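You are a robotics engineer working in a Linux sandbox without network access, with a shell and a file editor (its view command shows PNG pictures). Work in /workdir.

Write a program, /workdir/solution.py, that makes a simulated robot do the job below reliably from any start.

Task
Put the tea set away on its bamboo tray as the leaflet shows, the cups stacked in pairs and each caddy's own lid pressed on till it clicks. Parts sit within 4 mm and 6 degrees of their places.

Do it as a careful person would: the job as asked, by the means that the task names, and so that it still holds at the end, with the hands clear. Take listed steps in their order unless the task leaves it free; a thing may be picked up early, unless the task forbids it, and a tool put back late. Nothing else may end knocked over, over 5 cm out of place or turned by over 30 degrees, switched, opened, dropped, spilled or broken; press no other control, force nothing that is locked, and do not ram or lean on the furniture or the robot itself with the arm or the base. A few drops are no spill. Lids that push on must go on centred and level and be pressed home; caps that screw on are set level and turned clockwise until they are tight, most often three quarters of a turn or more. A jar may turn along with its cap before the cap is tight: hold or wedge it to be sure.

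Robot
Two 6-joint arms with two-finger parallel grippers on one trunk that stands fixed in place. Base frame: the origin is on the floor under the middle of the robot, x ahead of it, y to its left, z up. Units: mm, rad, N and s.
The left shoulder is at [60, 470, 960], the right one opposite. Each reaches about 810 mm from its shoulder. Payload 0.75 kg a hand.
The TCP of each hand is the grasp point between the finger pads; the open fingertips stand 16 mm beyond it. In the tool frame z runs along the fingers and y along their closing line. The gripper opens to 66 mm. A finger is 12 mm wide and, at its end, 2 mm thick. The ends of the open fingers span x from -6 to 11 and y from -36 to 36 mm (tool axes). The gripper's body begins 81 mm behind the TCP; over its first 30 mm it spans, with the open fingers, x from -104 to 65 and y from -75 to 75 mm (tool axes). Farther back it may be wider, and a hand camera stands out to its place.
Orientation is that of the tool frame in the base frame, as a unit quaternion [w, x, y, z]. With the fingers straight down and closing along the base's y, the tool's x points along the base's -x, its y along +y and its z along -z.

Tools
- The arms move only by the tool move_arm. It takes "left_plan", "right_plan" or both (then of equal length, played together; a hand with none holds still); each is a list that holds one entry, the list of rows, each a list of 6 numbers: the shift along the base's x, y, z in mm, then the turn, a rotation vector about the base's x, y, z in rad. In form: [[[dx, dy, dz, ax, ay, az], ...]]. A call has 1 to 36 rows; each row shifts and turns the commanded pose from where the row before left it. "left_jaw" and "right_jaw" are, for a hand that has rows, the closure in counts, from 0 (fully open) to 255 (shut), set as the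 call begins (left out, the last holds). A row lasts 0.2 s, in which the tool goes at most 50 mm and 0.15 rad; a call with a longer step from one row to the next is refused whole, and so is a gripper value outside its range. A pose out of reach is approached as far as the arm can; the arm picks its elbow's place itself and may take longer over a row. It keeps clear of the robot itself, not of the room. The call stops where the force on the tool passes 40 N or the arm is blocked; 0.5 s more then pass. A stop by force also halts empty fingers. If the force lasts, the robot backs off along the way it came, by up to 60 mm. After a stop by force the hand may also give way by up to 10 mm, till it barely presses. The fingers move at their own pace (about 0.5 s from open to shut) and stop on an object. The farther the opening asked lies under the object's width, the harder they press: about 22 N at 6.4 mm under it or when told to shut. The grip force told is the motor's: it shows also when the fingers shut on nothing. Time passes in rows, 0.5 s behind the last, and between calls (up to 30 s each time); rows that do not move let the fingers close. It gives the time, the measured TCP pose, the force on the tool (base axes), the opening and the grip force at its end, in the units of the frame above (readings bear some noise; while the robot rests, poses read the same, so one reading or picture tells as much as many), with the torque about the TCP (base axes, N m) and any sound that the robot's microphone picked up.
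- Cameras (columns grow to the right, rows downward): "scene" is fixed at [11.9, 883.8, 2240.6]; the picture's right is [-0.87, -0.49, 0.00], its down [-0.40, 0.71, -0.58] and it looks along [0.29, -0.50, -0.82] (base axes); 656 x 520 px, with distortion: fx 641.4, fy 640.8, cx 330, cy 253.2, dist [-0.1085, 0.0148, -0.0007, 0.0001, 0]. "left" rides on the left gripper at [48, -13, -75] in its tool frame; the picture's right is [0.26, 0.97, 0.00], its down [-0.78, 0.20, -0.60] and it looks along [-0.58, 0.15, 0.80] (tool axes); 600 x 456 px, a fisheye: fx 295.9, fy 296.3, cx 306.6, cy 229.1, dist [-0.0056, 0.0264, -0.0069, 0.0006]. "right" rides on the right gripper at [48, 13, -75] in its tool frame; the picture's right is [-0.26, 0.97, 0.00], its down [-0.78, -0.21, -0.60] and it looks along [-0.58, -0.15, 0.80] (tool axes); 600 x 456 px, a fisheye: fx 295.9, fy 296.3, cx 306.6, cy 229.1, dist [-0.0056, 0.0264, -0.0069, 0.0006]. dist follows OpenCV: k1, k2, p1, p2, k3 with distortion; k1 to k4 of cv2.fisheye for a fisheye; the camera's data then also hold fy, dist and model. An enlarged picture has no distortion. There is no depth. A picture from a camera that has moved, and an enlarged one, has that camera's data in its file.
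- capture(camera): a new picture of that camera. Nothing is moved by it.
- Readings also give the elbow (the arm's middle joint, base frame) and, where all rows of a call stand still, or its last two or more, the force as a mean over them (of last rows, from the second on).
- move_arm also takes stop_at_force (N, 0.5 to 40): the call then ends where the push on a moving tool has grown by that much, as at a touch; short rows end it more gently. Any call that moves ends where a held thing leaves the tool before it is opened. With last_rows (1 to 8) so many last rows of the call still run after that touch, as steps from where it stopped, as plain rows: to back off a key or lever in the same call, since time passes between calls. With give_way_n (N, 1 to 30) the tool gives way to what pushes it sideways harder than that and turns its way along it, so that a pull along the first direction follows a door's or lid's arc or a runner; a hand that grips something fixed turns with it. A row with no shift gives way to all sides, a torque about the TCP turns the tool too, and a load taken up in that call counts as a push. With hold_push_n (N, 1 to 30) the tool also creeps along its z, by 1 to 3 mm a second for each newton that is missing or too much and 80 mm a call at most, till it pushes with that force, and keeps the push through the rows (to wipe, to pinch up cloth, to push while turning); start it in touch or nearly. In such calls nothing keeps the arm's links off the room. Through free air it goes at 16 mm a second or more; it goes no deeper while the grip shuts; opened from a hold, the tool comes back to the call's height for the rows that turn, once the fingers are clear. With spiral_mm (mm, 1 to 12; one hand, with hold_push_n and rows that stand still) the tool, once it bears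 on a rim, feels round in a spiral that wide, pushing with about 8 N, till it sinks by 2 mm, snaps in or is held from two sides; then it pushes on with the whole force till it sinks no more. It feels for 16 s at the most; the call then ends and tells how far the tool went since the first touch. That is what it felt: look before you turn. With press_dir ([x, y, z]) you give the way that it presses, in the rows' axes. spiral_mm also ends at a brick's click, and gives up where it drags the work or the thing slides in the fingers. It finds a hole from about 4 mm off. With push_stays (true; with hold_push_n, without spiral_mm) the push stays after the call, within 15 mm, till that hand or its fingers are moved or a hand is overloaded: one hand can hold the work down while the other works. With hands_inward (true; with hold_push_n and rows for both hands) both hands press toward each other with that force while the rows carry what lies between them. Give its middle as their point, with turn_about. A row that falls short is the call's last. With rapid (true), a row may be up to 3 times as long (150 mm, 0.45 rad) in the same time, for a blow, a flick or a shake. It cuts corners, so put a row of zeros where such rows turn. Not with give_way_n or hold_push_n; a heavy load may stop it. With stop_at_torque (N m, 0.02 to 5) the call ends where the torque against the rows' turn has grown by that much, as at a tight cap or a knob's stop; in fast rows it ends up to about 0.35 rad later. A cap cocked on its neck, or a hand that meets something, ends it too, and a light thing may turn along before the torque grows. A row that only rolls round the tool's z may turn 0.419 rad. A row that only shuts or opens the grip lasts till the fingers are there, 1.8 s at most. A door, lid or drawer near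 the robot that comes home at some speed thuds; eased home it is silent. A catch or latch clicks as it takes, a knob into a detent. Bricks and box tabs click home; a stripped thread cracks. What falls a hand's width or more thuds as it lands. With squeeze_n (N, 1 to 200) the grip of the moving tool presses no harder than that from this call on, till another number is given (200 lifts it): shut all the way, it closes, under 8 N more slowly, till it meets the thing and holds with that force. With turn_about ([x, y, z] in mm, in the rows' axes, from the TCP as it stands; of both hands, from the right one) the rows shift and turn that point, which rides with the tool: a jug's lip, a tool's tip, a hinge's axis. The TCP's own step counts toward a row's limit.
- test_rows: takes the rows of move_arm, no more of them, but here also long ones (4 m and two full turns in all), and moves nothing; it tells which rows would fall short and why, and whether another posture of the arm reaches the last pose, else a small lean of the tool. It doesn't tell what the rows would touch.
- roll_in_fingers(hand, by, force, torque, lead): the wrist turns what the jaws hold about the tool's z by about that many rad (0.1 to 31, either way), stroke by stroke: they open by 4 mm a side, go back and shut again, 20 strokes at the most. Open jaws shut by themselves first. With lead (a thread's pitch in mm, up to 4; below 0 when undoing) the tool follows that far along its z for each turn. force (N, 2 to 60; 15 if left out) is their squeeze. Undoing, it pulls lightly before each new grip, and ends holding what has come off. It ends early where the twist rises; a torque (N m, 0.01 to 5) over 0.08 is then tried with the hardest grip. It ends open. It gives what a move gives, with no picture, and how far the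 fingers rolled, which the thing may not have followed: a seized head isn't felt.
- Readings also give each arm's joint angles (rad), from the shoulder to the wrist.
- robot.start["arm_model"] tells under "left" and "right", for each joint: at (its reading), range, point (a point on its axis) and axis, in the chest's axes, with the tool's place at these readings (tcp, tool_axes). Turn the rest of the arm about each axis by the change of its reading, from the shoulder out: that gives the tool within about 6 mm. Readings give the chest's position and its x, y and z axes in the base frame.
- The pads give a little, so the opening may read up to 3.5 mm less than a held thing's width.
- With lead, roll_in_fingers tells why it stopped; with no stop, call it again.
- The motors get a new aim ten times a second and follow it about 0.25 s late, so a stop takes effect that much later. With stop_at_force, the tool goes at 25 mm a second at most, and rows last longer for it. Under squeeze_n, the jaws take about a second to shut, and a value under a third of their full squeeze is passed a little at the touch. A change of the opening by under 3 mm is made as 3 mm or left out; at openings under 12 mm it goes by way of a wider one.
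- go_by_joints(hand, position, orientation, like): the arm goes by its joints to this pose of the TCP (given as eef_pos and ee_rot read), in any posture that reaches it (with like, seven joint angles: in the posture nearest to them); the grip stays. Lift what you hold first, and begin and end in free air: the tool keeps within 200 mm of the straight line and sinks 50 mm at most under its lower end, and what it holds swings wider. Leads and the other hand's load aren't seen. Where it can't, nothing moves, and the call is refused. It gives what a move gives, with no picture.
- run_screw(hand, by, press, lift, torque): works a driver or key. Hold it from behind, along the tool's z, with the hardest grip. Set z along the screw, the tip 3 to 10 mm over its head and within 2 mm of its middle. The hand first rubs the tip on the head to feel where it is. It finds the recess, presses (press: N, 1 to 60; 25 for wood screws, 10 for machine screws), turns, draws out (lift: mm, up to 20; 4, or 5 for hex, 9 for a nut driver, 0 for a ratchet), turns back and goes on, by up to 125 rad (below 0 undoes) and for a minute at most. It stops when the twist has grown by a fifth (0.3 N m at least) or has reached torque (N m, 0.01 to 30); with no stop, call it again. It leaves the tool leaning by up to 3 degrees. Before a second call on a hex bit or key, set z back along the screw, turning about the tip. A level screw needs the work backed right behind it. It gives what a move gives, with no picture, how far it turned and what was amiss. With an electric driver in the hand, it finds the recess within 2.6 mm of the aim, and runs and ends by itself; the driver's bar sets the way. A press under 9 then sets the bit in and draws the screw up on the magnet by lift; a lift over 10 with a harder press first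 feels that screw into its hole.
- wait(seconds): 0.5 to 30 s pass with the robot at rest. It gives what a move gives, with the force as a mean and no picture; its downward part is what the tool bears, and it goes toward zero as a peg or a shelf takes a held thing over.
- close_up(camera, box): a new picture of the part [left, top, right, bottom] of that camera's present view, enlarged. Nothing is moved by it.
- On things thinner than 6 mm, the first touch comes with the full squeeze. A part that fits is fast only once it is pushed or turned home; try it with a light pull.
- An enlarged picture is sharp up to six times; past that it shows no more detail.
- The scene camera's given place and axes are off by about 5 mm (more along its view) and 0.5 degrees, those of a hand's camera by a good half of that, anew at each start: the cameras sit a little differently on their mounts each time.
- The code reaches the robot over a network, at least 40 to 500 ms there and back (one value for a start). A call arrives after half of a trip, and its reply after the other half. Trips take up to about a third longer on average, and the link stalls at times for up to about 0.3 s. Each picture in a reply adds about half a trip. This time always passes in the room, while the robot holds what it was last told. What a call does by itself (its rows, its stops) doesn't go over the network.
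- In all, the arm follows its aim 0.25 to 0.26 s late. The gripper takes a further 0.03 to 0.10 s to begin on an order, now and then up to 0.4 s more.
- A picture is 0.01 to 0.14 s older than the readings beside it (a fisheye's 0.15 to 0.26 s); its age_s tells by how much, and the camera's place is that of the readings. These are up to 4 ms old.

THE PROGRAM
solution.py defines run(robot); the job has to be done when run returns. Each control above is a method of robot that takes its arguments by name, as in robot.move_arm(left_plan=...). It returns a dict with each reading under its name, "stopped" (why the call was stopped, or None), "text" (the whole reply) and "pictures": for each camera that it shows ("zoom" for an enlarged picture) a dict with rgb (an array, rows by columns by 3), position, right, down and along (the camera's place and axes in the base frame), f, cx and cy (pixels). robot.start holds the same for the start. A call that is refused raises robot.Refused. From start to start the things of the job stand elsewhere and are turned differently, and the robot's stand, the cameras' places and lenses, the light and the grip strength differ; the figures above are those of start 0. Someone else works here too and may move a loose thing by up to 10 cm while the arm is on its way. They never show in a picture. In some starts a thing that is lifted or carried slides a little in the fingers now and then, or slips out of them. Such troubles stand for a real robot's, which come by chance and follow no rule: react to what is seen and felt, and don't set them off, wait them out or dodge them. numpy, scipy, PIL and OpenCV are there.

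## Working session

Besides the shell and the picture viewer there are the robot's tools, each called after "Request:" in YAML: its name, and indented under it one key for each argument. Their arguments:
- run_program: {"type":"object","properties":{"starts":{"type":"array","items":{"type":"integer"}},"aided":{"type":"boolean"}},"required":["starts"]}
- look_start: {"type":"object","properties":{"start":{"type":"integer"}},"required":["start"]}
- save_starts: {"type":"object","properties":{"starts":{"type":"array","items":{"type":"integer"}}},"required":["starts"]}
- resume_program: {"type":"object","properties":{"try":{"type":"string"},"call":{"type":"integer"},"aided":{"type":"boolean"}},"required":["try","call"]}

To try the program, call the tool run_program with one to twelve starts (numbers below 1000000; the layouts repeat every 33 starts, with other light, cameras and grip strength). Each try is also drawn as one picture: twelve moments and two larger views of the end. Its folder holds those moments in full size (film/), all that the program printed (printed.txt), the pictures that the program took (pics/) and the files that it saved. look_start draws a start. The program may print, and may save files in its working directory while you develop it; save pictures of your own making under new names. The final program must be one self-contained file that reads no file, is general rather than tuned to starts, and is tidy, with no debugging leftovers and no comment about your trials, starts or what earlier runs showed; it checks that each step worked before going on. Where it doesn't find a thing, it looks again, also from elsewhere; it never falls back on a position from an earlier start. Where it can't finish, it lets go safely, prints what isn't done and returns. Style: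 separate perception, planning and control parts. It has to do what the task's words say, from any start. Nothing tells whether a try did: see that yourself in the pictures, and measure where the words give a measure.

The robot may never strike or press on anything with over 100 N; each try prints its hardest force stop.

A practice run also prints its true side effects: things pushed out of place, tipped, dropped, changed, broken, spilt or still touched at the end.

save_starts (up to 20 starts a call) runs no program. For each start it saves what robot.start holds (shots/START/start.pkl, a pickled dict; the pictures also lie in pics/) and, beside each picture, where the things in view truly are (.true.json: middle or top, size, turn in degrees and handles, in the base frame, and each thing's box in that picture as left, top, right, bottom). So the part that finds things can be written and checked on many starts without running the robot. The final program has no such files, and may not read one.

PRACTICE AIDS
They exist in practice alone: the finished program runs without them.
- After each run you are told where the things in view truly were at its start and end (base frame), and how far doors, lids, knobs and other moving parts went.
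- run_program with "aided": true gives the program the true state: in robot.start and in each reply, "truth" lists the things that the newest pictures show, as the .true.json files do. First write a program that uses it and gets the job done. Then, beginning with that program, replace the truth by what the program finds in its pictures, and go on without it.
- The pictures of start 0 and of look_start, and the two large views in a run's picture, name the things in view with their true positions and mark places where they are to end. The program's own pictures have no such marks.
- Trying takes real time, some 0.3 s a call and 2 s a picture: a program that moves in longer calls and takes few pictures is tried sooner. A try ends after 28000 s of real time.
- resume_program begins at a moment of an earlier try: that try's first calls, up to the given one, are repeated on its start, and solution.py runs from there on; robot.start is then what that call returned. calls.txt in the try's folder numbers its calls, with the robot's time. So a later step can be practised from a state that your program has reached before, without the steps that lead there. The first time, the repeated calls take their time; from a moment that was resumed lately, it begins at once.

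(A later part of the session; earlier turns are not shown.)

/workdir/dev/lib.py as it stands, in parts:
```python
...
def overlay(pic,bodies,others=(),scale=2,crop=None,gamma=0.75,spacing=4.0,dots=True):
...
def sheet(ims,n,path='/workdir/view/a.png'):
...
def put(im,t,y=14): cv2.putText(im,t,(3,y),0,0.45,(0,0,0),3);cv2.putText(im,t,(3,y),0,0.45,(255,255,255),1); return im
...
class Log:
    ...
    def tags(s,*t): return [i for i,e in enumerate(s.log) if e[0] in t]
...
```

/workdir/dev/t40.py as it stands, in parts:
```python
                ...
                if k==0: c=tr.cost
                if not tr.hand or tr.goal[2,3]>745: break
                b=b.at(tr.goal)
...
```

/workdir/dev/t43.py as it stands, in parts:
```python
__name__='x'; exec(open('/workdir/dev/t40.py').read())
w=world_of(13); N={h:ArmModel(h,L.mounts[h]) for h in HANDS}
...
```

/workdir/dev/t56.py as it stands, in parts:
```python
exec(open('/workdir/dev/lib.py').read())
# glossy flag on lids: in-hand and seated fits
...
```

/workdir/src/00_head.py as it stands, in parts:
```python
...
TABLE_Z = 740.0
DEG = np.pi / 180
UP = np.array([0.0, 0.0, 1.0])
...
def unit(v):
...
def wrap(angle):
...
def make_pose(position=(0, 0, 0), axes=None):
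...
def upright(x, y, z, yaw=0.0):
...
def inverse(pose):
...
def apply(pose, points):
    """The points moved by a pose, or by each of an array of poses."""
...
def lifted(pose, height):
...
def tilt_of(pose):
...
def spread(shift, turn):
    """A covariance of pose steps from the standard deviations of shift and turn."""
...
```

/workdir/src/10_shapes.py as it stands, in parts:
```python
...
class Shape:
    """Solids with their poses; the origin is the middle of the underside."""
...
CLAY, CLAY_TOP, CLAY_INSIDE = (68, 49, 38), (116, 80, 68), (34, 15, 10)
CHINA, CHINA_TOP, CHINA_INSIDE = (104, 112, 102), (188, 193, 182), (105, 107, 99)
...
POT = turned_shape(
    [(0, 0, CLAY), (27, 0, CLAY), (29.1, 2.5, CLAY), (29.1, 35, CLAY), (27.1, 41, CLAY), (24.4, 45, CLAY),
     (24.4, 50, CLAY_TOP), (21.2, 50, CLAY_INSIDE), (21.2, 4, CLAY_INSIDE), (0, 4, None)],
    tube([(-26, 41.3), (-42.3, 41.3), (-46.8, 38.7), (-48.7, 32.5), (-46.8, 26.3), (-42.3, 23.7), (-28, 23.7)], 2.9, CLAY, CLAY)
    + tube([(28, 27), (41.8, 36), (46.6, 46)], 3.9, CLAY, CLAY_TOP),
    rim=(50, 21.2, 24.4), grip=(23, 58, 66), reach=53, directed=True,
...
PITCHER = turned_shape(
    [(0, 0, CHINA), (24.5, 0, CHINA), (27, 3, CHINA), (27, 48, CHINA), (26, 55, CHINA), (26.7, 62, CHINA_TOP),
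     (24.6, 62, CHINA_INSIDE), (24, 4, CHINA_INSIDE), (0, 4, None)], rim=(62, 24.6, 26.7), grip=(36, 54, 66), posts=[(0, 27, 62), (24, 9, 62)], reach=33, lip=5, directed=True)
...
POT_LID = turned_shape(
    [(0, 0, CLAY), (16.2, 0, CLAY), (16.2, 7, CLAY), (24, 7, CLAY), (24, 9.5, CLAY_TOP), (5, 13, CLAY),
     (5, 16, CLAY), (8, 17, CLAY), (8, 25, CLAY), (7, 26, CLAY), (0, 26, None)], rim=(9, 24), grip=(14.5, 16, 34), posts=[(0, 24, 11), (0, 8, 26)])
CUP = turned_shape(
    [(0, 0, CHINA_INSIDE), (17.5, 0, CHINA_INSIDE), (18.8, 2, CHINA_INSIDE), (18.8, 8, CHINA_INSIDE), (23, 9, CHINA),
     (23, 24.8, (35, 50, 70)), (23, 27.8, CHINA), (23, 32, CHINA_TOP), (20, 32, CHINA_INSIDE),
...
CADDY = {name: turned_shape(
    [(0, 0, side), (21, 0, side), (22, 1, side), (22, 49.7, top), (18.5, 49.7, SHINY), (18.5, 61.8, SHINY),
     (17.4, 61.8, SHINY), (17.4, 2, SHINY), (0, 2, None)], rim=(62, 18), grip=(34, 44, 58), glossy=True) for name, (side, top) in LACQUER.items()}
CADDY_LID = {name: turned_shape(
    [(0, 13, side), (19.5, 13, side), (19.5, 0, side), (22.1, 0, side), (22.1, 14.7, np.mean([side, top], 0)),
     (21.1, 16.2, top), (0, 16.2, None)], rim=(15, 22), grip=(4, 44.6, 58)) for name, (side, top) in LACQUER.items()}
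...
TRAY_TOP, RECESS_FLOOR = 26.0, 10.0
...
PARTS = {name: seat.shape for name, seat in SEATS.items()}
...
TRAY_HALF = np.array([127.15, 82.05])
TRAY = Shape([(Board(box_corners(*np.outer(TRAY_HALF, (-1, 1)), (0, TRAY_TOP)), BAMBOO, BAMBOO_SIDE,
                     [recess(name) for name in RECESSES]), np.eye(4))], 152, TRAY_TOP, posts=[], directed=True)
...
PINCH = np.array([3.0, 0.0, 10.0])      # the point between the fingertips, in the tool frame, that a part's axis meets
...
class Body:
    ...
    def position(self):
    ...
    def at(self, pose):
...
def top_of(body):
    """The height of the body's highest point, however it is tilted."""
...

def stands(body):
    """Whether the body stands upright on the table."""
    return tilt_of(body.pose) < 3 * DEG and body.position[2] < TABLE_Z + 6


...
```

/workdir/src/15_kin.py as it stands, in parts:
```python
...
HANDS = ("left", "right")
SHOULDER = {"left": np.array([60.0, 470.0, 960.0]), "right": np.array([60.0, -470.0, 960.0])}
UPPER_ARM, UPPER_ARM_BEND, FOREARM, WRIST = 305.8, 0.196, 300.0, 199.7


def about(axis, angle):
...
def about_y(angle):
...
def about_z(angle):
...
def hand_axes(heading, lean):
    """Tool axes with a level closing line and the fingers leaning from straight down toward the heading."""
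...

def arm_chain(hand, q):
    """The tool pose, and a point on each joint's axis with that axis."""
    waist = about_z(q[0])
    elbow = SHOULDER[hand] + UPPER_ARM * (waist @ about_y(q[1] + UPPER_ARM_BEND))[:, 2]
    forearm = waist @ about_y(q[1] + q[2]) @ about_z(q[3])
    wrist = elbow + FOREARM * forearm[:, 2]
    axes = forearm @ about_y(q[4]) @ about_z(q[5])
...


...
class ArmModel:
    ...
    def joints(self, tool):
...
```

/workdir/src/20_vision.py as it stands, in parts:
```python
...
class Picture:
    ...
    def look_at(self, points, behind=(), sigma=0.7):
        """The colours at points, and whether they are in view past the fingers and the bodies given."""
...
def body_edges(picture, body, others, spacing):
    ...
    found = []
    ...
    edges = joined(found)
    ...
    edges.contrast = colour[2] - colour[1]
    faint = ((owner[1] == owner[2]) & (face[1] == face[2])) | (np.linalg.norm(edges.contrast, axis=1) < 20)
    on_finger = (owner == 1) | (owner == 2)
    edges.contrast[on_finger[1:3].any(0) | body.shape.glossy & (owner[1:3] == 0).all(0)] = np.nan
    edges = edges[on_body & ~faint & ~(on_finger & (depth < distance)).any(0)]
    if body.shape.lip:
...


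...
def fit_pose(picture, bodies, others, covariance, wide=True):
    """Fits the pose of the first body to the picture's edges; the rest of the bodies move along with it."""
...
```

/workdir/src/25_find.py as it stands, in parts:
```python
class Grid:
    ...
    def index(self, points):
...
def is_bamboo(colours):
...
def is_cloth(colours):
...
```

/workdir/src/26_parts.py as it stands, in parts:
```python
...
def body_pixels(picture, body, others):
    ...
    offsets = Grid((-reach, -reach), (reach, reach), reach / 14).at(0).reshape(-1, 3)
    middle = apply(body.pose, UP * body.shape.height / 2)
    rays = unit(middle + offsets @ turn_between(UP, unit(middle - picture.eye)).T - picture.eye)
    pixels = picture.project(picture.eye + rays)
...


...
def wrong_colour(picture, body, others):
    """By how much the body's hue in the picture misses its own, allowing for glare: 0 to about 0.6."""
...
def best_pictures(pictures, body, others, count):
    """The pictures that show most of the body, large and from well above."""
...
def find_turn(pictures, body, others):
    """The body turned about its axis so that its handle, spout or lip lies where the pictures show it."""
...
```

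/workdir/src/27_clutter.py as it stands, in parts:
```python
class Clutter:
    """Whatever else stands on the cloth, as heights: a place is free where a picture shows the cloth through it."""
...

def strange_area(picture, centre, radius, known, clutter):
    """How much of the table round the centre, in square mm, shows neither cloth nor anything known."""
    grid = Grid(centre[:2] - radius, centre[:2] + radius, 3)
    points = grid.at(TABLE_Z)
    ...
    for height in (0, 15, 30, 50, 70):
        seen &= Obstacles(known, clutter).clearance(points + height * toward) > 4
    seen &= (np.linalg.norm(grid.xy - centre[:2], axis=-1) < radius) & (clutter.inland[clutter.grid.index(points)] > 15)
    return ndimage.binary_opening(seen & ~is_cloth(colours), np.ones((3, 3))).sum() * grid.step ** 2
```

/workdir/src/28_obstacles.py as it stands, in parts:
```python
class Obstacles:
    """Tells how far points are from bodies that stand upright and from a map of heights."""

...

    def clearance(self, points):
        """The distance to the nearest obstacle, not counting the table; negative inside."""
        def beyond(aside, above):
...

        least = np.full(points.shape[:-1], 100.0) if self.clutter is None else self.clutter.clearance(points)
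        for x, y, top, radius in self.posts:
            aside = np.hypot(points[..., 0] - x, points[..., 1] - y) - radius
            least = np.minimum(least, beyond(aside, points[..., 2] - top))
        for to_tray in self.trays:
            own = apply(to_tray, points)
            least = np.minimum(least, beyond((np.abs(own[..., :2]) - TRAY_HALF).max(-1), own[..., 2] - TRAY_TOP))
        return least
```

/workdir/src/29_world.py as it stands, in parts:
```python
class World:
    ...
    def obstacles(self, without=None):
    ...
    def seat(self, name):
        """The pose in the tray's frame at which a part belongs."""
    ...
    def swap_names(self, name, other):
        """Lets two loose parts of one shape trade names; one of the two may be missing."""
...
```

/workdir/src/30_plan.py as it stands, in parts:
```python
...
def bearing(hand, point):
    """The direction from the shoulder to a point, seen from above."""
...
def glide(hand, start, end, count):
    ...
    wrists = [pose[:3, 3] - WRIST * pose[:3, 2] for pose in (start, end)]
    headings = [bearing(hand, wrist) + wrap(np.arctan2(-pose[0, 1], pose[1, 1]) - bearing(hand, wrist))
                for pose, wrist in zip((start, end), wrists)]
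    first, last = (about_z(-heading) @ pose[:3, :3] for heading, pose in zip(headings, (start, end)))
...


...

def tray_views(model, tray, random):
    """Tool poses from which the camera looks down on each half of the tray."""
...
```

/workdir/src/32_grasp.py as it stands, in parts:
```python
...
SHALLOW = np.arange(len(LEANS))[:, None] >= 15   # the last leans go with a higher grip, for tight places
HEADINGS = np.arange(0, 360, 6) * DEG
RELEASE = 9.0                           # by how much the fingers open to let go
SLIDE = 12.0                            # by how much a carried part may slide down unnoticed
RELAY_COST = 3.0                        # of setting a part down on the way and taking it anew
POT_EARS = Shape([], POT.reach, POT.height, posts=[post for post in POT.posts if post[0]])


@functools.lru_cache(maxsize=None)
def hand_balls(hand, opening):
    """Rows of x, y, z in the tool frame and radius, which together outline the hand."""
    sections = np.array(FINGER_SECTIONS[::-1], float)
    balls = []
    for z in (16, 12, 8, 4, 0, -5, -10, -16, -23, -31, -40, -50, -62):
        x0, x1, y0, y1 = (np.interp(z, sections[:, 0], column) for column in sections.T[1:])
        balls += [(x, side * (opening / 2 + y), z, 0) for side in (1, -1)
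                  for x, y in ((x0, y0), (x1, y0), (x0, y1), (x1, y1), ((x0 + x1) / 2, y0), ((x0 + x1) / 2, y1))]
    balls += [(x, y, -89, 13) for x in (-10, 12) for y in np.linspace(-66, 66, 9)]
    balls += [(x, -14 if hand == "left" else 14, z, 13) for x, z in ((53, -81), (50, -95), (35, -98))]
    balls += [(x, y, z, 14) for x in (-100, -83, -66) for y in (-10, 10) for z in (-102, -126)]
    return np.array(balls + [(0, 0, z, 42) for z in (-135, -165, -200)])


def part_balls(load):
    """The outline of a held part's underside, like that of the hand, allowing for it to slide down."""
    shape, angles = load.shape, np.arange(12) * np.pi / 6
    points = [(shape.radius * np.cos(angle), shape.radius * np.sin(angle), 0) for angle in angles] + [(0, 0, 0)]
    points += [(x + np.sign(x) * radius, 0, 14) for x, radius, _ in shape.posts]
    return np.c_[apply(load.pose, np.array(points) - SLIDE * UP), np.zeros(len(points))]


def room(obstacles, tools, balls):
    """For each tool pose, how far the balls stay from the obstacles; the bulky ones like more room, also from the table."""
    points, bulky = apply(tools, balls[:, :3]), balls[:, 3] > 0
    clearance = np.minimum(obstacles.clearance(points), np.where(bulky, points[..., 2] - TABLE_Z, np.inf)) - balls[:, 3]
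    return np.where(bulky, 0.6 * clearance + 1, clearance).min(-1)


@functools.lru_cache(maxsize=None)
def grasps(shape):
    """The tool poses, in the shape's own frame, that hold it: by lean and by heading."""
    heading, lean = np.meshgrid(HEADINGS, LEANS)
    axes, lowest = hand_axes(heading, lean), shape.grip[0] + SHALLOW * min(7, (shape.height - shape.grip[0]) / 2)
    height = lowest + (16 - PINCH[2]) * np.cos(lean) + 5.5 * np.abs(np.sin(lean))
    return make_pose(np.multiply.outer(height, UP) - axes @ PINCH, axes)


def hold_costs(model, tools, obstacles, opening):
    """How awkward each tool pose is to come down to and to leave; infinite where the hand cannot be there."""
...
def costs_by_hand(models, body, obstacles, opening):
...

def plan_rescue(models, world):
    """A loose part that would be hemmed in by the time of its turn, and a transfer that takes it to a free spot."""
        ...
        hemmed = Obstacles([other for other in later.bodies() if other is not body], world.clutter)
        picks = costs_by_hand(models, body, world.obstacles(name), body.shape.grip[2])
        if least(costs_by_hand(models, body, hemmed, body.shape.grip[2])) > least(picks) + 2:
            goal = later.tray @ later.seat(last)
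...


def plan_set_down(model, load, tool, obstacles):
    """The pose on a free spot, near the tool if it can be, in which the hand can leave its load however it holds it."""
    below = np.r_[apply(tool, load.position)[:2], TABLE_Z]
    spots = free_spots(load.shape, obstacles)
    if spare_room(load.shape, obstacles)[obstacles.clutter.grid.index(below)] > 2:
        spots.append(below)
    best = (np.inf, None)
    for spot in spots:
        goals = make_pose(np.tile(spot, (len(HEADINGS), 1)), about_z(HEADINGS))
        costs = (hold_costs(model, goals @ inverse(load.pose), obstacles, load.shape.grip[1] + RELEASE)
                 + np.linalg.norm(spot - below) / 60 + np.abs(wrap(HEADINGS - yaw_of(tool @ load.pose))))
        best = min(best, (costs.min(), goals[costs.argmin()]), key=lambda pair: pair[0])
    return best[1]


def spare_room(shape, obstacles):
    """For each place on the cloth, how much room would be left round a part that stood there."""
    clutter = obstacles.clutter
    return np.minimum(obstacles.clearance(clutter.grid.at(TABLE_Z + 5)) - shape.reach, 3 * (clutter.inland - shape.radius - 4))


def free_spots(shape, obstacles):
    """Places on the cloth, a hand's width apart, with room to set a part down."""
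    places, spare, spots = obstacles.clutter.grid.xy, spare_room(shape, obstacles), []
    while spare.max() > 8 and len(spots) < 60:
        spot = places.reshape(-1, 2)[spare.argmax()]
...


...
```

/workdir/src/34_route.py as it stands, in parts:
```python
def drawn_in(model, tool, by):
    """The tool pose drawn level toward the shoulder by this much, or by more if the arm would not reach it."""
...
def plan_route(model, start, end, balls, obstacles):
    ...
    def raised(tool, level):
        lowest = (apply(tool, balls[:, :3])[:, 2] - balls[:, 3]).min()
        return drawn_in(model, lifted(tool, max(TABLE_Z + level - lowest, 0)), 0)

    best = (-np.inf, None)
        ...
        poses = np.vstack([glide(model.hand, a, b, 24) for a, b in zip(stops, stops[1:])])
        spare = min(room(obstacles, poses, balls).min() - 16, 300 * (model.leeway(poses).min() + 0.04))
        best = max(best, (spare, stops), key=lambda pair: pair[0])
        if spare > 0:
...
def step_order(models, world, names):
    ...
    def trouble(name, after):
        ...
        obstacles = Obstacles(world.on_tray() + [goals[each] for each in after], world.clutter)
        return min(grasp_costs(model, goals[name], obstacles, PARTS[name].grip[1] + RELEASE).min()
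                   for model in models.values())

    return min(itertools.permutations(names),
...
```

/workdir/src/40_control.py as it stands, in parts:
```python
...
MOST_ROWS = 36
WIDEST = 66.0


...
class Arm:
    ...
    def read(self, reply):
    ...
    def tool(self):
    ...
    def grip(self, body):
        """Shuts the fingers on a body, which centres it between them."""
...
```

```bash
cd /workdir && mkdir -p bak && cp -r src bak/src_021 && python - <<'E'
def edit(p,*pairs):
    s=open(p).read()
    for a,b in pairs:
        assert s.count(a)==1,(p,a,s.count(a))
        s=s.replace(a,b)
    open(p,'w').write(s)
def between(p,a,b):
    s=open(p).read(); return s[s.index(a):s.index(b)] if b else s[s.index(a):]

# ---- shapes
edit('src/10_shapes.py',
 ('''def stands(body):
    """Whether the body stands upright on the table."""
    return tilt_of(body.pose) < 3 * DEG and body.position[2] < TABLE_Z + 6
''','''def middle_of(body):
    return apply(body.pose, UP * body.shape.height / 2)


def stands(body):
    """Whether the body stands upright on the table."""
    return tilt_of(body.pose) < 3 * DEG and body.position[2] < TABLE_Z + 8


def resting(shape, spot, axes):
    """The pose with these axes, or an array of them, in which the shape rests on a spot with its middle over it."""
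    rising, half = np.abs(axes[..., 2:, 2]), shape.height / 2
    middle = spot + UP * (rising * half + np.sqrt(np.maximum(1 - rising ** 2, 0)) * shape.radius)
    return make_pose(middle - half * axes[..., 2], axes)
'''),
 ("[(0, 0, CLAY), (27, 0, CLAY), (29.1, 2.5, CLAY)","[(0, 0, CLAY_TOP), (27, 0, CLAY), (29.1, 2.5, CLAY)"),
 ("[(0, 0, CHINA), (24.5, 0, CHINA)","[(0, 0, CHINA_TOP), (24.5, 0, CHINA)"),
 ("[(0, 0, CLAY), (16.2, 0, CLAY), (16.2, 7, CLAY), (24, 7, CLAY)","[(0, 0, CLAY_TOP), (16.2, 0, CLAY), (16.2, 7, CLAY_TOP), (24, 7, CLAY)"),
 ("[(0, 0, CHINA_INSIDE), (17.5, 0, CHINA_INSIDE), (18.8, 2, CHINA_INSIDE), (18.8, 8, CHINA_INSIDE), (23, 9, CHINA),","[(0, 0, CHINA_TOP), (17.5, 0, CHINA_INSIDE), (18.8, 2, CHINA_INSIDE), (18.8, 8, CHINA_TOP), (23, 9, CHINA),"),
 ("[(0, 0, side), (21, 0, side), (22, 1, side)","[(0, 0, top), (21, 0, side), (22, 1, side)"),
 ("[(0, 13, side), (19.5, 13, side), (19.5, 0, side), (22.1, 0, side)","[(0, 13, top), (19.5, 13, side), (19.5, 0, top), (22.1, 0, side)"),
)
edit('src/20_vision.py',
 ('''    edges.contrast[on_finger[1:3].any(0) | body.shape.glossy & (owner[1:3] == 0).all(0)] = np.nan
''','''    sideways = abs(body.pose[2, 2]) < 0.8     # the faces' colours hold only where the light falls along the axis
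    edges.contrast[on_finger[1:3].any(0) | body.shape.glossy & (owner[1:3] == 0).all(0) | sideways] = np.nan
'''))
edit('src/26_parts.py',("    middle = apply(body.pose, UP * body.shape.height / 2)\n","    middle = middle_of(body)\n"))
edit('src/28_obstacles.py',
 (between('src/28_obstacles.py','class Obstacles:','    def clearance'),'''def posts_of(body):
    """Upright cylinders that hold the body, each as x, y, top and radius."""
    if tilt_of(body.pose) < 15 * DEG:
        return [(*apply(body.pose, (x, 0, top)), radius) for x, radius, top in body.shape.posts]
    return [(*apply(body.pose, UP * z)[:2], top_of(body), body.shape.reach) for z in (0, body.shape.height)]


class Obstacles:
    """Tells how far points are from some bodies and from a map of heights."""

    def __init__(self, bodies, clutter=None):
        self.clutter = clutter
        self.trays = [inverse(body.pose) for body in bodies if body.shape is TRAY]
        self.posts = [post for body in bodies for post in posts_of(body)]

'''))

# ---- planning
edit('src/30_plan.py',
 ('''    headings = [bearing(hand, wrist) + wrap(np.arctan2(-pose[0, 1], pose[1, 1]) - bearing(hand, wrist))
''','''    headings = [bearing(hand, wrist) + wrap(heading_of(pose) - bearing(hand, wrist))
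'''),
 (between('src/30_plan.py','def tray_views',None),'''def views_of(model, point, distance, obstacles, random):
    """Tool poses in free air from which the camera looks down on a point, and its lines of sight."""
    heading, lean, ahead, away = random.uniform((-1.3, -0.2, -0.45, 0.92), (1.3, 0.8, -0.2, 1.08), (200, 4)).T
    axes = hand_axes(bearing(model.hand, point) + heading, lean)
    sights = unit(axes[..., 2] + ahead[:, None] * axes[..., 0])
    tools = make_pose(point - distance * away[:, None] * sights - axes @ model.mount[:3, 3], axes)
    free = (model.leeway(tools) > 0.02) & (room(obstacles, tools, hand_balls(model.hand, WIDEST)) > 22)
    free &= tools[:, 2, 3] > TABLE_Z + 0.55 * distance
    return tools[free], sights[free]


def tray_views(model, world, random):
    """Tool poses from which the camera looks steeply down on each half of the tray."""
    halves = apply(world.tray, [(-45, 0, TRAY_TOP), (45, 0, TRAY_TOP)])
    options = [views_of(model, middle, 240, world.obstacles(), random) for middle in halves]
    return [tools[np.abs(sights[:, 2] + 0.94).argmin()] for tools, sights in options if len(tools)]


def close_views(model, point, obstacles, random):
    """Tool poses from which the camera looks at a point from three sides, as far as the arm allows."""
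    tools, sights = views_of(model, point, 185, obstacles, random)
    wanted = about_z(bearing(model.hand, point) + np.array([-1.6, 0, 1.6])) @ unit([0.75, 0, -1])
    return list(tools[np.unique((sights @ wanted.T).argmax(0))]) if len(tools) else []
'''))
edit('src/15_kin.py',('''def arm_chain(hand, q):''','''def heading_of(tool):
    return np.arctan2(-tool[..., 0, 1], tool[..., 1, 1])


def lean_of(tool):
    return np.arctan2(-tool[..., 2, 0], -tool[..., 2, 2])


def arm_chain(hand, q):'''),
 ("UPPER_ARM, UPPER_ARM_BEND, FOREARM, WRIST = 305.8, 0.196, 300.0, 199.7\n","UPPER_ARM, UPPER_ARM_BEND, FOREARM, WRIST = 305.8, 0.196, 300.0, 199.7\nWIDEST = 66.0   # opening of the fingers\n"))
edit('src/40_control.py',("WIDEST = 66.0\n",""))
p='src/32_grasp.py'
edit(p,
 (between(p,'LEANS =','HEADINGS ='),'''SHALLOW_LEANS = [27, 31, 33, 35, 37, 40]    # these go with a higher grip, for tight places
LEANS = np.r_[SHALLOW_LEANS, -180:-45:7.5, -45:-20:5, -20, -10, 0, 10:51:5, 53, 56, 60:180:7.5] * DEG
SHALLOW = np.arange(len(LEANS))[:, None] < len(SHALLOW_LEANS)
'''),
 ("POT_EARS = Shape([], POT.reach, POT.height, posts=[post for post in POT.posts if post[0]])\n",""),
 (between(p,'def part_balls','def room'),'''def part_balls(load):
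    """The outline of a held part, like that of the hand, allowing for it to slide down."""
    shape, ring = load.shape, about_z(np.arange(12) * np.pi / 6)[..., 0] * load.shape.radius
    ears = [(x + np.sign(x) * radius, 0, 14 - SLIDE) for x, radius, _ in shape.posts]
    points = np.vstack([ring - SLIDE * UP, ring + shape.height * UP, -SLIDE * UP, ears])
    return np.c_[apply(load.pose, points), np.zeros(len(points))]


def lowest(tools, balls):
    """For each tool pose, the height of the lowest ball over the table."""
    return (apply(tools, balls[:, :3])[..., 2] - balls[:, 3]).min(-1) - TABLE_Z


'''),
 (between(p,'@functools.lru_cache(maxsize=None)\ndef grasps','def plan_rescue'),'''@functools.lru_cache(maxsize=None)
def grasps(shape):
    """The tool poses, in the shape's own frame, that hold it: by lean and by heading."""
    heading, lean = np.meshgrid(HEADINGS, LEANS)
    low, high = shape.grip[0], min(shape.grip[0] + 12, shape.height - 3)
    low, corner = low + SHALLOW * min(7, (shape.height - low) / 2), 5.5 * np.abs(np.sin(lean))
    height = np.where(np.cos(lean) > 0, low + corner, high - corner) + (16 - PINCH[2]) * np.cos(lean)
    axes = hand_axes(heading, lean)
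    return make_pose(np.multiply.outer(height, UP) - axes @ PINCH, axes)


def crowding(clearance):
    return np.where(clearance > 1.5, 5 * np.exp(-clearance.clip(0) / 3), np.inf)


@functools.lru_cache(maxsize=None)
def own_costs(shape, hand, opening):
    """What each grasp costs on the shape alone: the fingers keep off a handle, a spout, a lip or the lid under a knob."""
    across, steep = np.sin(HEADINGS) ** 2, np.cos(LEANS)[:, None] > 0.45
    costs = SHALLOW + shape.directed * (0.6 * across + np.where(across < 0.64, 0, np.where(steep, 20, 1)))
    if shape is POT:
        ears = Body(Shape([], POT.reach, POT.height, posts=[post for post in POT.posts if post[0]]), upright(0, 0, 2000))
        costs = costs + crowding(room(Obstacles([ears]), ears.pose @ grasps(POT), hand_balls(hand, opening)) - 1)
    return np.where(steep | (shape is not POT_LID), costs, np.inf)


def hold_costs(model, tools, obstacles, opening):
    """How awkward each tool pose is to come down to and to leave; infinite where the hand cannot be there."""
    costs, balls = np.full(tools.shape[:-2], np.inf), hand_balls(model.hand, opening)
    usable = (np.abs(lean_of(tools)) < 1.15) & (np.abs(tools[..., 2, 1]) < 0.56)
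    leeway = np.zeros(costs.shape)
    leeway[usable] = np.minimum(*(model.leeway(lifted(tools[usable], height)) for height in (-4, 65)))
    tools, lean = tools[leeway > 0], lean_of(tools[leeway > 0])
    off_line = wrap(heading_of(tools) - bearing(model.hand, tools[:, :3, 3]))
    bend = np.maximum(model.joints(tools)[:, 2] - UPPER_ARM_BEND, 0.2)
    costs[leeway > 0] = ((lean / 0.6) ** 2 + (lean < -0.01) * 0.3 + (tools[:, 2, 1] / 0.35) ** 2 + 0.1 * off_line ** 2
                         + 0.5 * np.exp(-leeway[leeway > 0] / 0.1) + 0.15 / bend ** 2
                         + crowding(room(obstacles, tools, balls) * (lowest(tools, balls) > 1.5)))
    return costs


def hold_costs_by_hand(models, body, obstacles, opening):
    return {hand: hold_costs(model, body.pose @ grasps(body.shape), obstacles, opening) for hand, model in models.items()}


def grasp_costs(models, body, obstacles, opening):
    """For each hand, the cost of each of the body's grasps."""
    return {hand: costs + own_costs(body.shape, hand, opening)
            for hand, costs in hold_costs_by_hand(models, body, obstacles, opening).items()}


def least(costs):
    return min(table.min() for table in costs.values())


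def backed(tool, distance):
    """The tool pose drawn upward, square to its closing line."""
    return make_pose(distance * unit(UP - tool[2, 1] * tool[:3, 1])) @ tool


def viewing_pose(model, body, grasp, obstacles):
    """A tool pose near a grasp from which the camera looks down on all of the body."""
    axes = hand_axes(heading_of(grasp), np.arange(0, 51, 10) * DEG)
    tools = make_pose(np.r_[middle_of(body)[:2], top_of(body)] - axes @ (PINCH + 50 * UP), axes)
    costs = hold_costs(model, tools, obstacles, WIDEST + 20)
    return tools[costs.argmin()] if np.isfinite(costs.min()) else backed(grasp, body.shape.height + 35)


@dataclass
class Transfer:
    """A part's way in one hand from where it is to a goal."""
    cost: float
    hand: str = None
    grasp: np.ndarray = None    # the tool's pose in the part's frame
    goal: np.ndarray = None     # the part's pose there, turned as the hand will hold it
    to_seat: bool = False


def cheapest(transfers):
    return min([Transfer(np.inf), *transfers], key=lambda transfer: transfer.cost)


def cheapest_transfer(shape, goal, picks, places, keep_turn):
    """The best transfer, from each hand's grasp costs at both ends; the goal's turn about its axis may be left free."""
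    transfers = []
    for hand in HANDS:
        first, second = picks[hand], 1.5 * places[hand]
        if keep_turn:
            lean, pick = np.unravel_index((first + second).argmin(), first.shape)
            place = pick
        else:
            lean = (first.min(1) + second.min(1)).argmin()
            pick, place = first[lean].argmin(), second[lean].argmin()
        turned = goal @ make_pose(axes=about_z(HEADINGS[place] - HEADINGS[pick]))
        transfers.append(Transfer(first[lean, pick] + second[lean, place], hand, grasps(shape)[lean, pick], turned))
    return cheapest(transfers)


def plan_transfer(models, body, goal, obstacles, picks=None):
    """The next transfer that brings the body to the goal: straight there, or to a free spot to take it anew.

    Given the costs of picking it up among other obstacles, the transfer is always one to a free spot.
    """
    shape, best = body.shape, Transfer(np.inf)
    places = grasp_costs(models, body.at(goal), obstacles, shape.grip[1] + RELEASE)
    if picks is None:
        picks = grasp_costs(models, body, obstacles, shape.grip[2])
        best = cheapest_transfer(shape, goal, picks, places, shape.directed)
        best.to_seat = True
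    if best.cost > RELAY_COST + least(picks) + 1.5 * least(places):
        for spot in free_spots(shape, obstacles):
            there = hold_costs_by_hand(models, body.at(upright(*spot)), obstacles, shape.grip[2])
            for steps in range(len(HEADINGS)) if shape.directed else [0]:
                turned = {hand: np.roll(table, -steps, 1) for hand, table in there.items()}
                first = cheapest_transfer(shape, upright(*spot, HEADINGS[steps]), picks, turned, shape.directed)
                first.cost += (RELAY_COST + cheapest_transfer(shape, goal, turned, places, shape.directed).cost
                               + np.linalg.norm(spot - body.position) / 1000)
                best = cheapest([best, first])
    return best


def choose_transfer(models, world, name):
    """The next transfer toward a seat. Of several loose parts that fit it, the easiest is given its name."""
    goal = world.tray @ world.seat(name)
    alike = [body for body in world.loose.values() if body.shape is PARTS[name]]
    transfers = {body.name: plan_transfer(models, body, goal, world.obstacles(body.name))
                 for body in [body for body in alike if not stands(body)] or alike}
    best = min(transfers, key=lambda other: transfers[other].cost)
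    world.swap_names(name, best)
    return transfers[best]


def plan_righting(models, body, obstacles):
    """The next transfer that stands a toppled part up on a free spot, if need be after laying it down another way."""
    def goals(spots, orientations):
        poses = [resting(shape, spot, axes) for spot in spots for axes in orientations]
        return [(pose, hold_costs_by_hand(models, body.at(pose), obstacles, shape.grip[2])) for pose in poses]

    def transfer(picks, goal, places):
        found = cheapest_transfer(shape, goal, picks, places, False)
        found.cost += np.linalg.norm(goal[:3, 3] - body.position) / 300
        return found

    shape, picks = body.shape, grasp_costs(models, body, obstacles, body.shape.grip[2])
    spots = free_spots(shape, obstacles)
    standing_up = goals(spots, [np.eye(3)])
    options = [transfer(picks, *goal) for goal in standing_up]
    if cheapest(options).cost > 12:
        for goal, there in goals(spots[:16], about_z(HEADINGS[::5]) @ about_y(np.pi / 2)):
            options.append(transfer(picks, goal, there))
            options[-1].cost += RELAY_COST + cheapest(transfer(there, *last) for last in standing_up).cost
    return cheapest(options)


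'''),
 ("picks = costs_by_hand(models, body, world.obstacles(name), body.shape.grip[2])","picks = grasp_costs(models, body, world.obstacles(name), body.shape.grip[2])"),
 ("least(costs_by_hand(models, body, hemmed,","least(grasp_costs(models, body, hemmed,"),
 (between(p,'def plan_set_down','def spare_room'),'''def plan_set_down(model, load, tool, obstacles):
    """The pose on a free spot, near the tool and upright if it can be, in which the hand can leave its load."""
    held = load.at(tool @ load.pose)
    below, spots = np.r_[middle_of(held)[:2], TABLE_Z], free_spots(load.shape, obstacles)
    if spare_room(load.shape, obstacles)[obstacles.clutter.grid.index(below)] > 2:
        spots.append(below)
    squared = about_z(np.arctan2(load.pose[1, 0], load.pose[1, 1]))     # turns the closing line onto the part's y
    best = (np.inf, None)
    for tilt, spot in itertools.product((0, 1, -1, 2), spots):
        goals = resting(load.shape, spot, about_z(HEADINGS) @ about_y(tilt * np.pi / 2) @ squared)
        tools = goals @ inverse(load.pose)
        costs = (hold_costs(model, tools, obstacles, load.shape.grip[1] + RELEASE) + 15 * abs(tilt)
                 + np.linalg.norm(spot - below) / 60 + np.abs(wrap(heading_of(tools) - heading_of(tool))))
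        best = min(best, (costs.min(), goals[costs.argmin()]), key=lambda pair: pair[0])
    return best[1]


'''))
p='src/34_route.py'
edit(p,
 ('''        lowest = (apply(tool, balls[:, :3])[:, 2] - balls[:, 3]).min()
        return drawn_in(model, lifted(tool, max(TABLE_Z + level - lowest, 0)), 0)
''','''        return drawn_in(model, lifted(tool, max(level - lowest(tool, balls), 0)), 0)
'''),
 ('''        spare = min(room(obstacles, poses, balls).min() - 16, 300 * (model.leeway(poses).min() + 0.04))
''','''        spare = min(room(obstacles, poses, balls).min() - 16, lowest(poses, balls).min() - 45,
                    300 * (model.leeway(poses).min() + 0.04))
'''),
 ('''        return min(grasp_costs(model, goals[name], obstacles, PARTS[name].grip[1] + RELEASE).min()
                   for model in models.values())
''','''        return least(grasp_costs(models, goals[name], obstacles, PARTS[name].grip[1] + RELEASE))
'''))
edit('dev/t40.py',("if not tr.hand or tr.goal[2,3]>745: break","if not tr.hand or tr.to_seat: break"))
E
time python dev/t40.py 13 32 22 25 0 5
```

```text
13 l30l30(12) l10(1) l30(5) l30(3) r45(8) l35(9) r45(6) l40(5) r20l25(8) l40(5) l40(6) r10l20(7) 72s
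32 l10r40(10) l25(3) l50(9) l50(7) l45(8) l27(5) l45(6) r0l30(6) r35(4) r35(4) r35(6) r30(5) 90s
22 l40(7) l0r30(7) l40(7) l40(5) l20(4) r20(5) l20(2) r25(3) r15(1) r10(1) r15(3) r10(2) 20s
25 l25r20(9) r25(4) l40(7) l40(5) r10(4) r0(3) r10(1) r30(3) r0(0) r30(3) r0(2) r0(2) 34s
0 l20l35(10) l0r15(5) l35(6) l35(4) l15(4) r15(4) l15(1) r15(1) r20(1) r0(0) r10(2) r0(2) 25s
5 l30(5) l10(2) l30(5) l30(3) l20(5) l10(4) l20(2) l15(2) l30(3) r25(2) r30(5) r25(4) 12s
real	4m15.278s
user	4m14.527s
sys	0m0.771s
```

```bash
cd /workdir && python - <<'E'
def edit(p,*pairs):
    s=open(p).read()
    for a,b in pairs:
        assert s.count(a)==1,(p,a,s.count(a))
        s=s.replace(a,b)
    open(p,'w').write(s)
edit('src/28_obstacles.py',('''        for x, y, top, radius in self.posts:
            aside = np.hypot(points[..., 0] - x, points[..., 1] - y) - radius
            least = np.minimum(least, beyond(aside, points[..., 2] - top))
        for to_tray in self.trays:
            own = apply(to_tray, points)
            least = np.minimum(least, beyond((np.abs(own[..., :2]) - TRAY_HALF).max(-1), own[..., 2] - TRAY_TOP))
        return least
''','''        least, (x, y, z) = least.ravel(), points.reshape(-1, 3).T.copy()
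        for post_x, post_y, top, radius in self.posts:
            near = np.flatnonzero((np.abs(x - post_x) < radius + FAR) & (np.abs(y - post_y) < radius + FAR) & (z < top + FAR))
            least[near] = np.minimum(least[near], beyond(np.hypot(x[near] - post_x, y[near] - post_y) - radius, z[near] - top))
        for to_tray in self.trays:
            near = np.flatnonzero(z < TABLE_Z + TRAY_TOP + FAR)
            own = apply(to_tray, np.c_[x[near], y[near], z[near]])
            least[near] = np.minimum(least[near], beyond((np.abs(own[:, :2]) - TRAY_HALF).max(-1), own[:, 2] - TRAY_TOP))
        return least.reshape(points.shape[:-1])
'''),("def posts_of(body):","FAR = 85.0      # what is farther off than this does not matter\n\n\ndef posts_of(body):"),
("np.full(points.shape[:-1], 100.0) if self.clutter is None else self.clutter.clearance(points)","np.full(points.shape[:-1], FAR) if self.clutter is None else np.minimum(self.clutter.clearance(points), FAR)"))
E
python -m cProfile -s tottime dev/t40.py 0 | head -24 | cut -c1-150
```

```text
0 l20l35(10) l0r15(5) l35(6) l35(4) l15(4) r15(4) l15(1) r15(1) r20(1) r0(0) r10(2) r0(2) 14s
         2011487 function calls (1995334 primitive calls) in 15.264 seconds

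   Ordered by: internal time

   ncalls  tottime  percall  cumtime  percall filename:lineno(function)
      418    4.773    0.011   10.650    0.025 28_obstacles.py:19(clearance)
      414    2.080    0.005    2.080    0.005 {built-in method scipy.ndimage._nd_image.geometric_transform}
     2637    1.335    0.001    1.348    0.001 00_head.py:57(apply)
     7782    1.239    0.000    1.239    0.000 28_obstacles.py:21(beyond)
     2606    1.213    0.000    1.213    0.000 {method 'reduce' of 'numpy.ufunc' objects}
      414    0.368    0.001    2.530    0.006 27_clutter.py:44(clearance)
      416    0.327    0.001   11.546    0.028 32_grasp.py:38(room)
    13703    0.283    0.000    0.786    0.000 32_grasp.py:127(cheapest_transfer)
     1236    0.239    0.000    0.433    0.000 15_kin.py:71(joints_for)
     7782    0.236    0.000    0.236    0.000 {method 'nonzero' of 'numpy.ndarray' objects}
    29898    0.219    0.000    0.247    0.000 15_kin.py:10(about)
      522    0.202    0.000    0.202    0.000 {method 'copy' of 'numpy.ndarray' objects}
      530    0.190    0.000    0.198    0.000 _index_tricks_impl.py:344(__getitem__)
    13680    0.134    0.000    0.185    0.000 numeric.py:1219(roll)
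    36674    0.112    0.000    0.391    0.000 00_head.py:41(make_pose)
      412    0.102    0.000    0.554    0.001 32_grasp.py:33(lowest)
        1    0.100    0.100    0.100    0.100 {built-in method scipy.ndimage._nd_image.euclidean_feature_transform}
       23    0.080    0.003   10.108    0.439 32_grasp.py:143(plan_transfer)
```

```bash
cd /workdir && cat > dev/ed.py <<'E'
def edit(p,*pairs):
    s=open(p).read()
    for a,b in pairs:
        assert s.count(a)==1,(p,a,s.count(a))
        s=s.replace(a,b)
    open(p,'w').write(s)
def between(p,a,b):
    s=open(p).read(); i=s.index(a); return s[i:s.index(b,i)] if b else s[i:]
E
cat > src/28_strays.py <<'E'
def odd_places(pictures, known, clutter):
    """The middles of lumps, largest first, that the pictures show and that are neither known bodies nor this clutter."""
    grid, parts = clutter.grid, [body for body in known if body.shape is not TRAY]
    points = np.stack([grid.at(TABLE_Z + level) for level in np.arange(8, 75, grid.step)])
    odd = views = 0
    for picture in pictures:
        colours, seen = picture.look_at(points, parts)
        over_tray = ~picture.look_at(points, known)[1]
        seen &= np.linalg.norm(grid.xy - picture.eye[:2], axis=-1) < 1.7 * (picture.eye[2] - points[..., 2])
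        odd, views = odd + (seen & ~is_cloth(colours) & ~(over_tray & is_bamboo(colours))), views + seen
    solid = (odd > 0.65 * views) & (views >= 2) & (clutter.inland > 0) & (Obstacles(known, clutter).clearance(points) > 0)
    bulk, places = ndimage.gaussian_filter(np.float32(solid), 2, mode="constant"), []
    while bulk.max() > 0.1 and len(places) < 5:
        distance = np.linalg.norm(points - points.reshape(-1, 3)[bulk.argmax()], axis=-1)
        places.append(points[solid & (distance < 36)].mean(0))
        bulk[distance < 50] = 0
    return places


def all_directions():
    """Axes whose z points every way, some 30 degrees apart."""
    return [about_z(heading) @ about_y(tilt) for tilt in np.arange(0, 181, 30) * DEG
            for heading in np.linspace(0, 2 * np.pi, max(1, round(12 * np.sin(tilt))), endpoint=False)]


def fit_across(pictures, body, others, covariance):
    """The body fitted to one picture after the other, the evidence that they give for it, and their mean support."""
    for picture in [*pictures[1:], pictures[0]]:
        fit = fit_pose(picture, [body], others, covariance + spread(1.2, 0.01), wide=False)
        body, covariance = body.at(fit.pose), fit.covariance
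    if body.shape.directed:
        body = find_turn(pictures, body, others)
    fits = [fit_pose(picture, [body], others, spread(1.2, 0.01), wide=False) for picture in pictures]
    supports = [fit.support - 1.5 * wrong_colour(picture, body, others) for picture, fit in zip(pictures, fits)]
    return body, sum((support - 0.3) * fit.count for support, fit in zip(supports, fits)), np.mean(supports)


def find_stray(pictures, shape, middle, others):
    """As fit_across, for a part that lies in any way about this middle."""
    guesses = [Body(shape, make_pose(middle - axes[:, 2] * shape.height / 2, axes)) for axes in all_directions()]
    pictures, found = best_pictures(pictures, guesses[0], others, 5), [(guesses[0], 0, 0)]
    for first in range(min(len(pictures), 2)):
        fits = [fit_pose(pictures[first], [guess], others, spread(7, 0.2)) for guess in guesses]
        for fit in sorted(fits, key=lambda fit: (0.3 - fit.support) * fit.count)[:6]:
            found.append(fit_across(pictures[first:] + pictures[:first], Body(shape, fit.pose), others, fit.covariance))
    return max(found, key=lambda result: result[1])
E
python - <<'E'
exec(open('/workdir/dev/ed.py').read())
edit('src/28_obstacles.py',("FAR = 85.0      #","FAR = 100.0     #"))
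edit('src/32_grasp.py',("    while spare.max() > 8 and len(spots) < 60:","    while spare.max() > 8:"),
 ("    spots = free_spots(shape, obstacles)\n    standing_up","    spots = sorted(free_spots(shape, obstacles), key=lambda spot: np.linalg.norm(spot - body.position))\n    standing_up"))
E
cat > dev/t57.py <<'E'
exec(open('/workdir/dev/lib.py').read())
ims=[]
for run in sys.argv[1:]:
    L=Log(run); st=L.tags('stock'); P0,B0,_=L[st[0]]; first=Clutter(P0,B0)
    P,B,missing=L[[i for i in st if L.log[i][2][2]][0]]
    t=time.time(); places=odd_places(P,B,first); print(run,len(P),missing,np.round(places),'%.1fs'%(time.time()-t))
    for c in places[:2]:
        t=time.time(); b,ev,sup=find_stray(P,PARTS[missing[0]],c,B); print('  ',middle_of(b),b.pose[:3,2],'ev %.0f sup %.2f'%(ev,sup),'%.1fs'%(time.time()-t))
        for p in (best_pictures(P,b,B,4)*4)[:4]: ims.append(put(overlay(p,[b],B,crop=300,scale=4,spacing=2),'%.2f'%sup))
sheet(ims,4)
E
python dev/t57.py 019_start115 019_start121
```

```text
019_start115 18 ['inner top cup'] [[ 659.   64.  795.]
 [ 653.  -62.  795.]
 [ 658.   10.  795.]
 [ 647. -140.  795.]
 [ 637.  454.  795.]] 2.2s
   [662.71  62.69 783.55] [-0.68  0.04 -0.73] ev 18 sup 0.34 6.5s
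   [649.44 -65.22 787.77] [-0.7   0.07 -0.71] ev 22 sup 0.34 6.6s
019_start121 18 ['pitcher'] [[ 481.  105.  773.]
 [ 714.  -50.  795.]
 [ 721.    3.  791.]
 [ 677.  562.  791.]
 [ 708. -102.  794.]] 2.0s
   [478.76 103.49 766.19] [0.68 0.73 0.03] ev 56 sup 0.52 10.6s
   [726.32 -65.9  797.37] [-0.72  0.15 -0.67] ev 36 sup 0.37 17.6s
```

View /workdir/view/a.png

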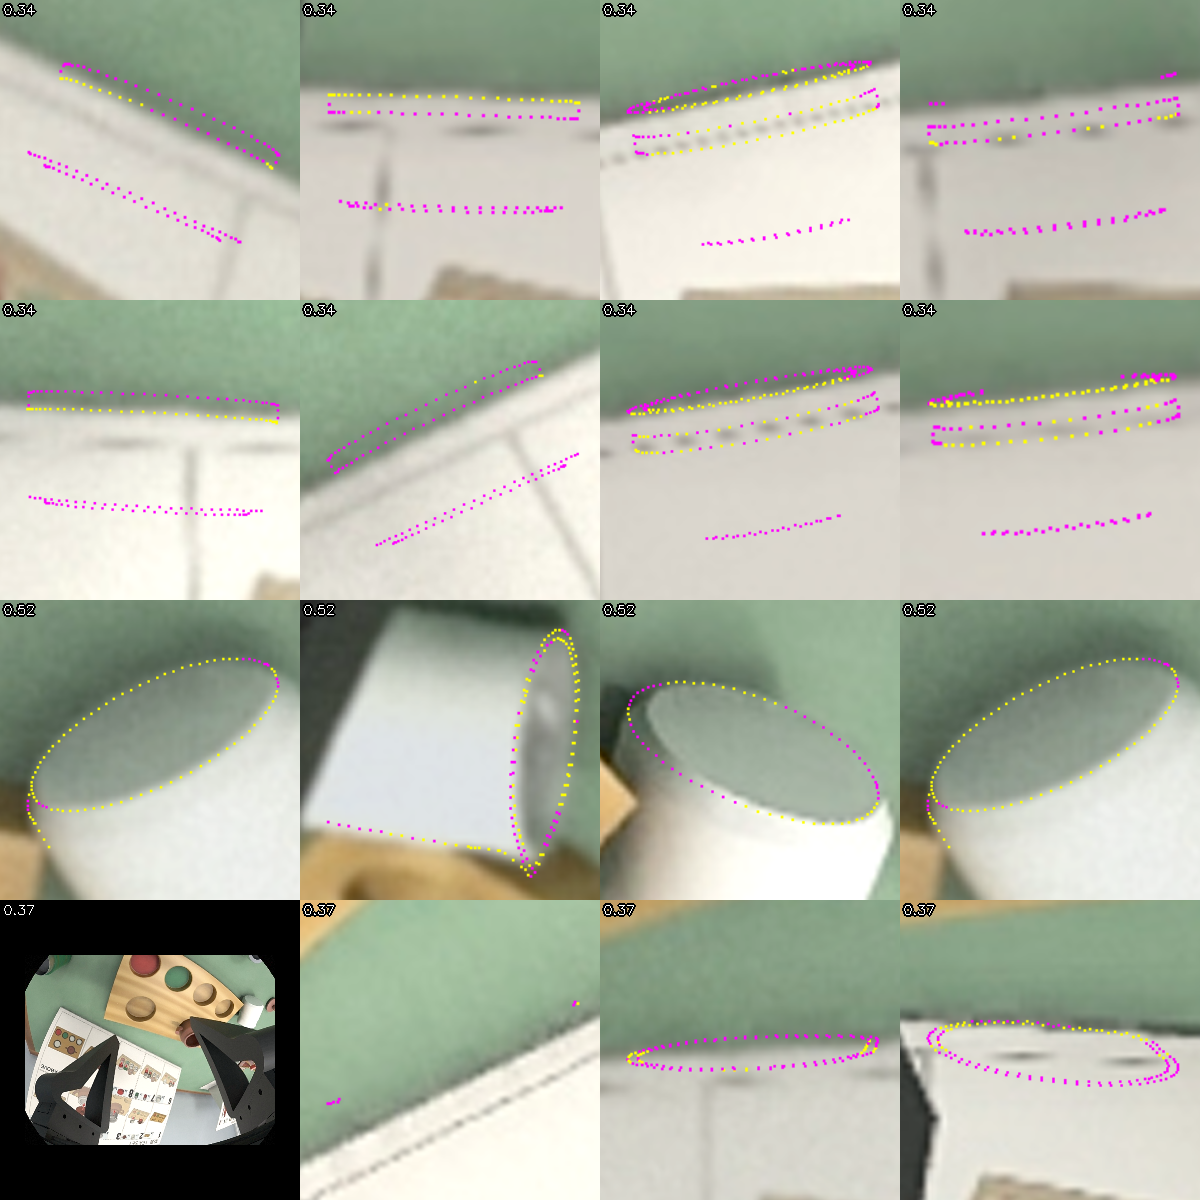

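```bash
cd /workdir && python - <<'E'
exec(open('/workdir/dev/ed.py').read())
edit('src/20_vision.py',(between('src/20_vision.py','    faint = ((owner[1]','    edges = edges[on_body'),
'''    sideways = abs(body.pose[2, 2]) < 0.8     # the faces' colours hold only where the light falls along the axis
    outline = (owner[1] != owner[2]) | (np.abs(np.diff(np.minimum(depth[1:3], 1e4), axis=0)[0]) > 4)
    faint = ((owner[1] == owner[2]) & (face[1] == face[2])) | (np.linalg.norm(edges.contrast, axis=1) < 20)
    faint &= ~(sideways & outline)
    on_finger = (owner == 1) | (owner == 2)
    edges.contrast[on_finger[1:3].any(0) | body.shape.glossy & (owner[1:3] == 0).all(0) | sideways] = np.nan
'''))
edit('src/27_clutter.py',
('''

def strange_area(''','''
    def in_plain_view(self, eye, points):
        """Whether the lines of sight through these points run clear of the clutter and end on the cloth."""
        toward = (eye - points) / (eye[2] - points[..., 2:])
        ends = points - toward * (points[..., 2:] - TABLE_Z)
        clear = [self.clearance(ends + height * toward) > 4 for height in (0, 15, 30, 50, 70, 100, 140)]
        return np.all(clear, 0) & (self.inland[self.grid.index(ends)] > 15)


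def strange_area('''),
('''        seen &= Obstacles(known, clutter).clearance(points + height * toward) > 4
    seen &= (np.linalg.norm(grid.xy - centre[:2], axis=-1) < radius) & (clutter.inland[clutter.grid.index(points)] > 15)
''','''        seen &= Obstacles(known).clearance(points + height * toward) > 4
    seen &= (np.linalg.norm(grid.xy - centre[:2], axis=-1) < radius) & clutter.in_plain_view(picture.eye, points)
'''))
edit('src/28_strays.py',
('''        odd, views = odd''','''        seen[seen] = clutter.in_plain_view(picture.eye, points[seen])
        odd, views = odd'''))
E
python dev/t57.py 019_start115 019_start121
```

```text
019_start115 18 ['inner top cup'] [[ 416.  -37.  772.]
 [ 473. -148.  784.]
 [ 467.  -93.  790.]
 [ 404.  -26.  799.]
 [ 604.   41.  762.]] 3.4s
   [419.02 -38.04 764.97] [-0.9  -0.04  0.44] ev 329 sup 0.86 8.3s
   [ 472.69 -147.5   783.65] [0. 0. 1.] ev 0 sup 0.00 11.1s
019_start121 18 ['pitcher'] [[ 481.  105.  773.]
 [ 469.   77.  795.]
 [ 543. -138.  780.]
 [ 500.  128.  762.]
 [ 459.   87.  765.]] 2.5s
   [477.84 104.05 766.7 ] [0.69 0.73 0.01] ev 117 sup 0.78 11.8s
   [478.42 102.93 768.05] [0.69 0.72 0.04] ev 98 sup 0.73 13.0s
```

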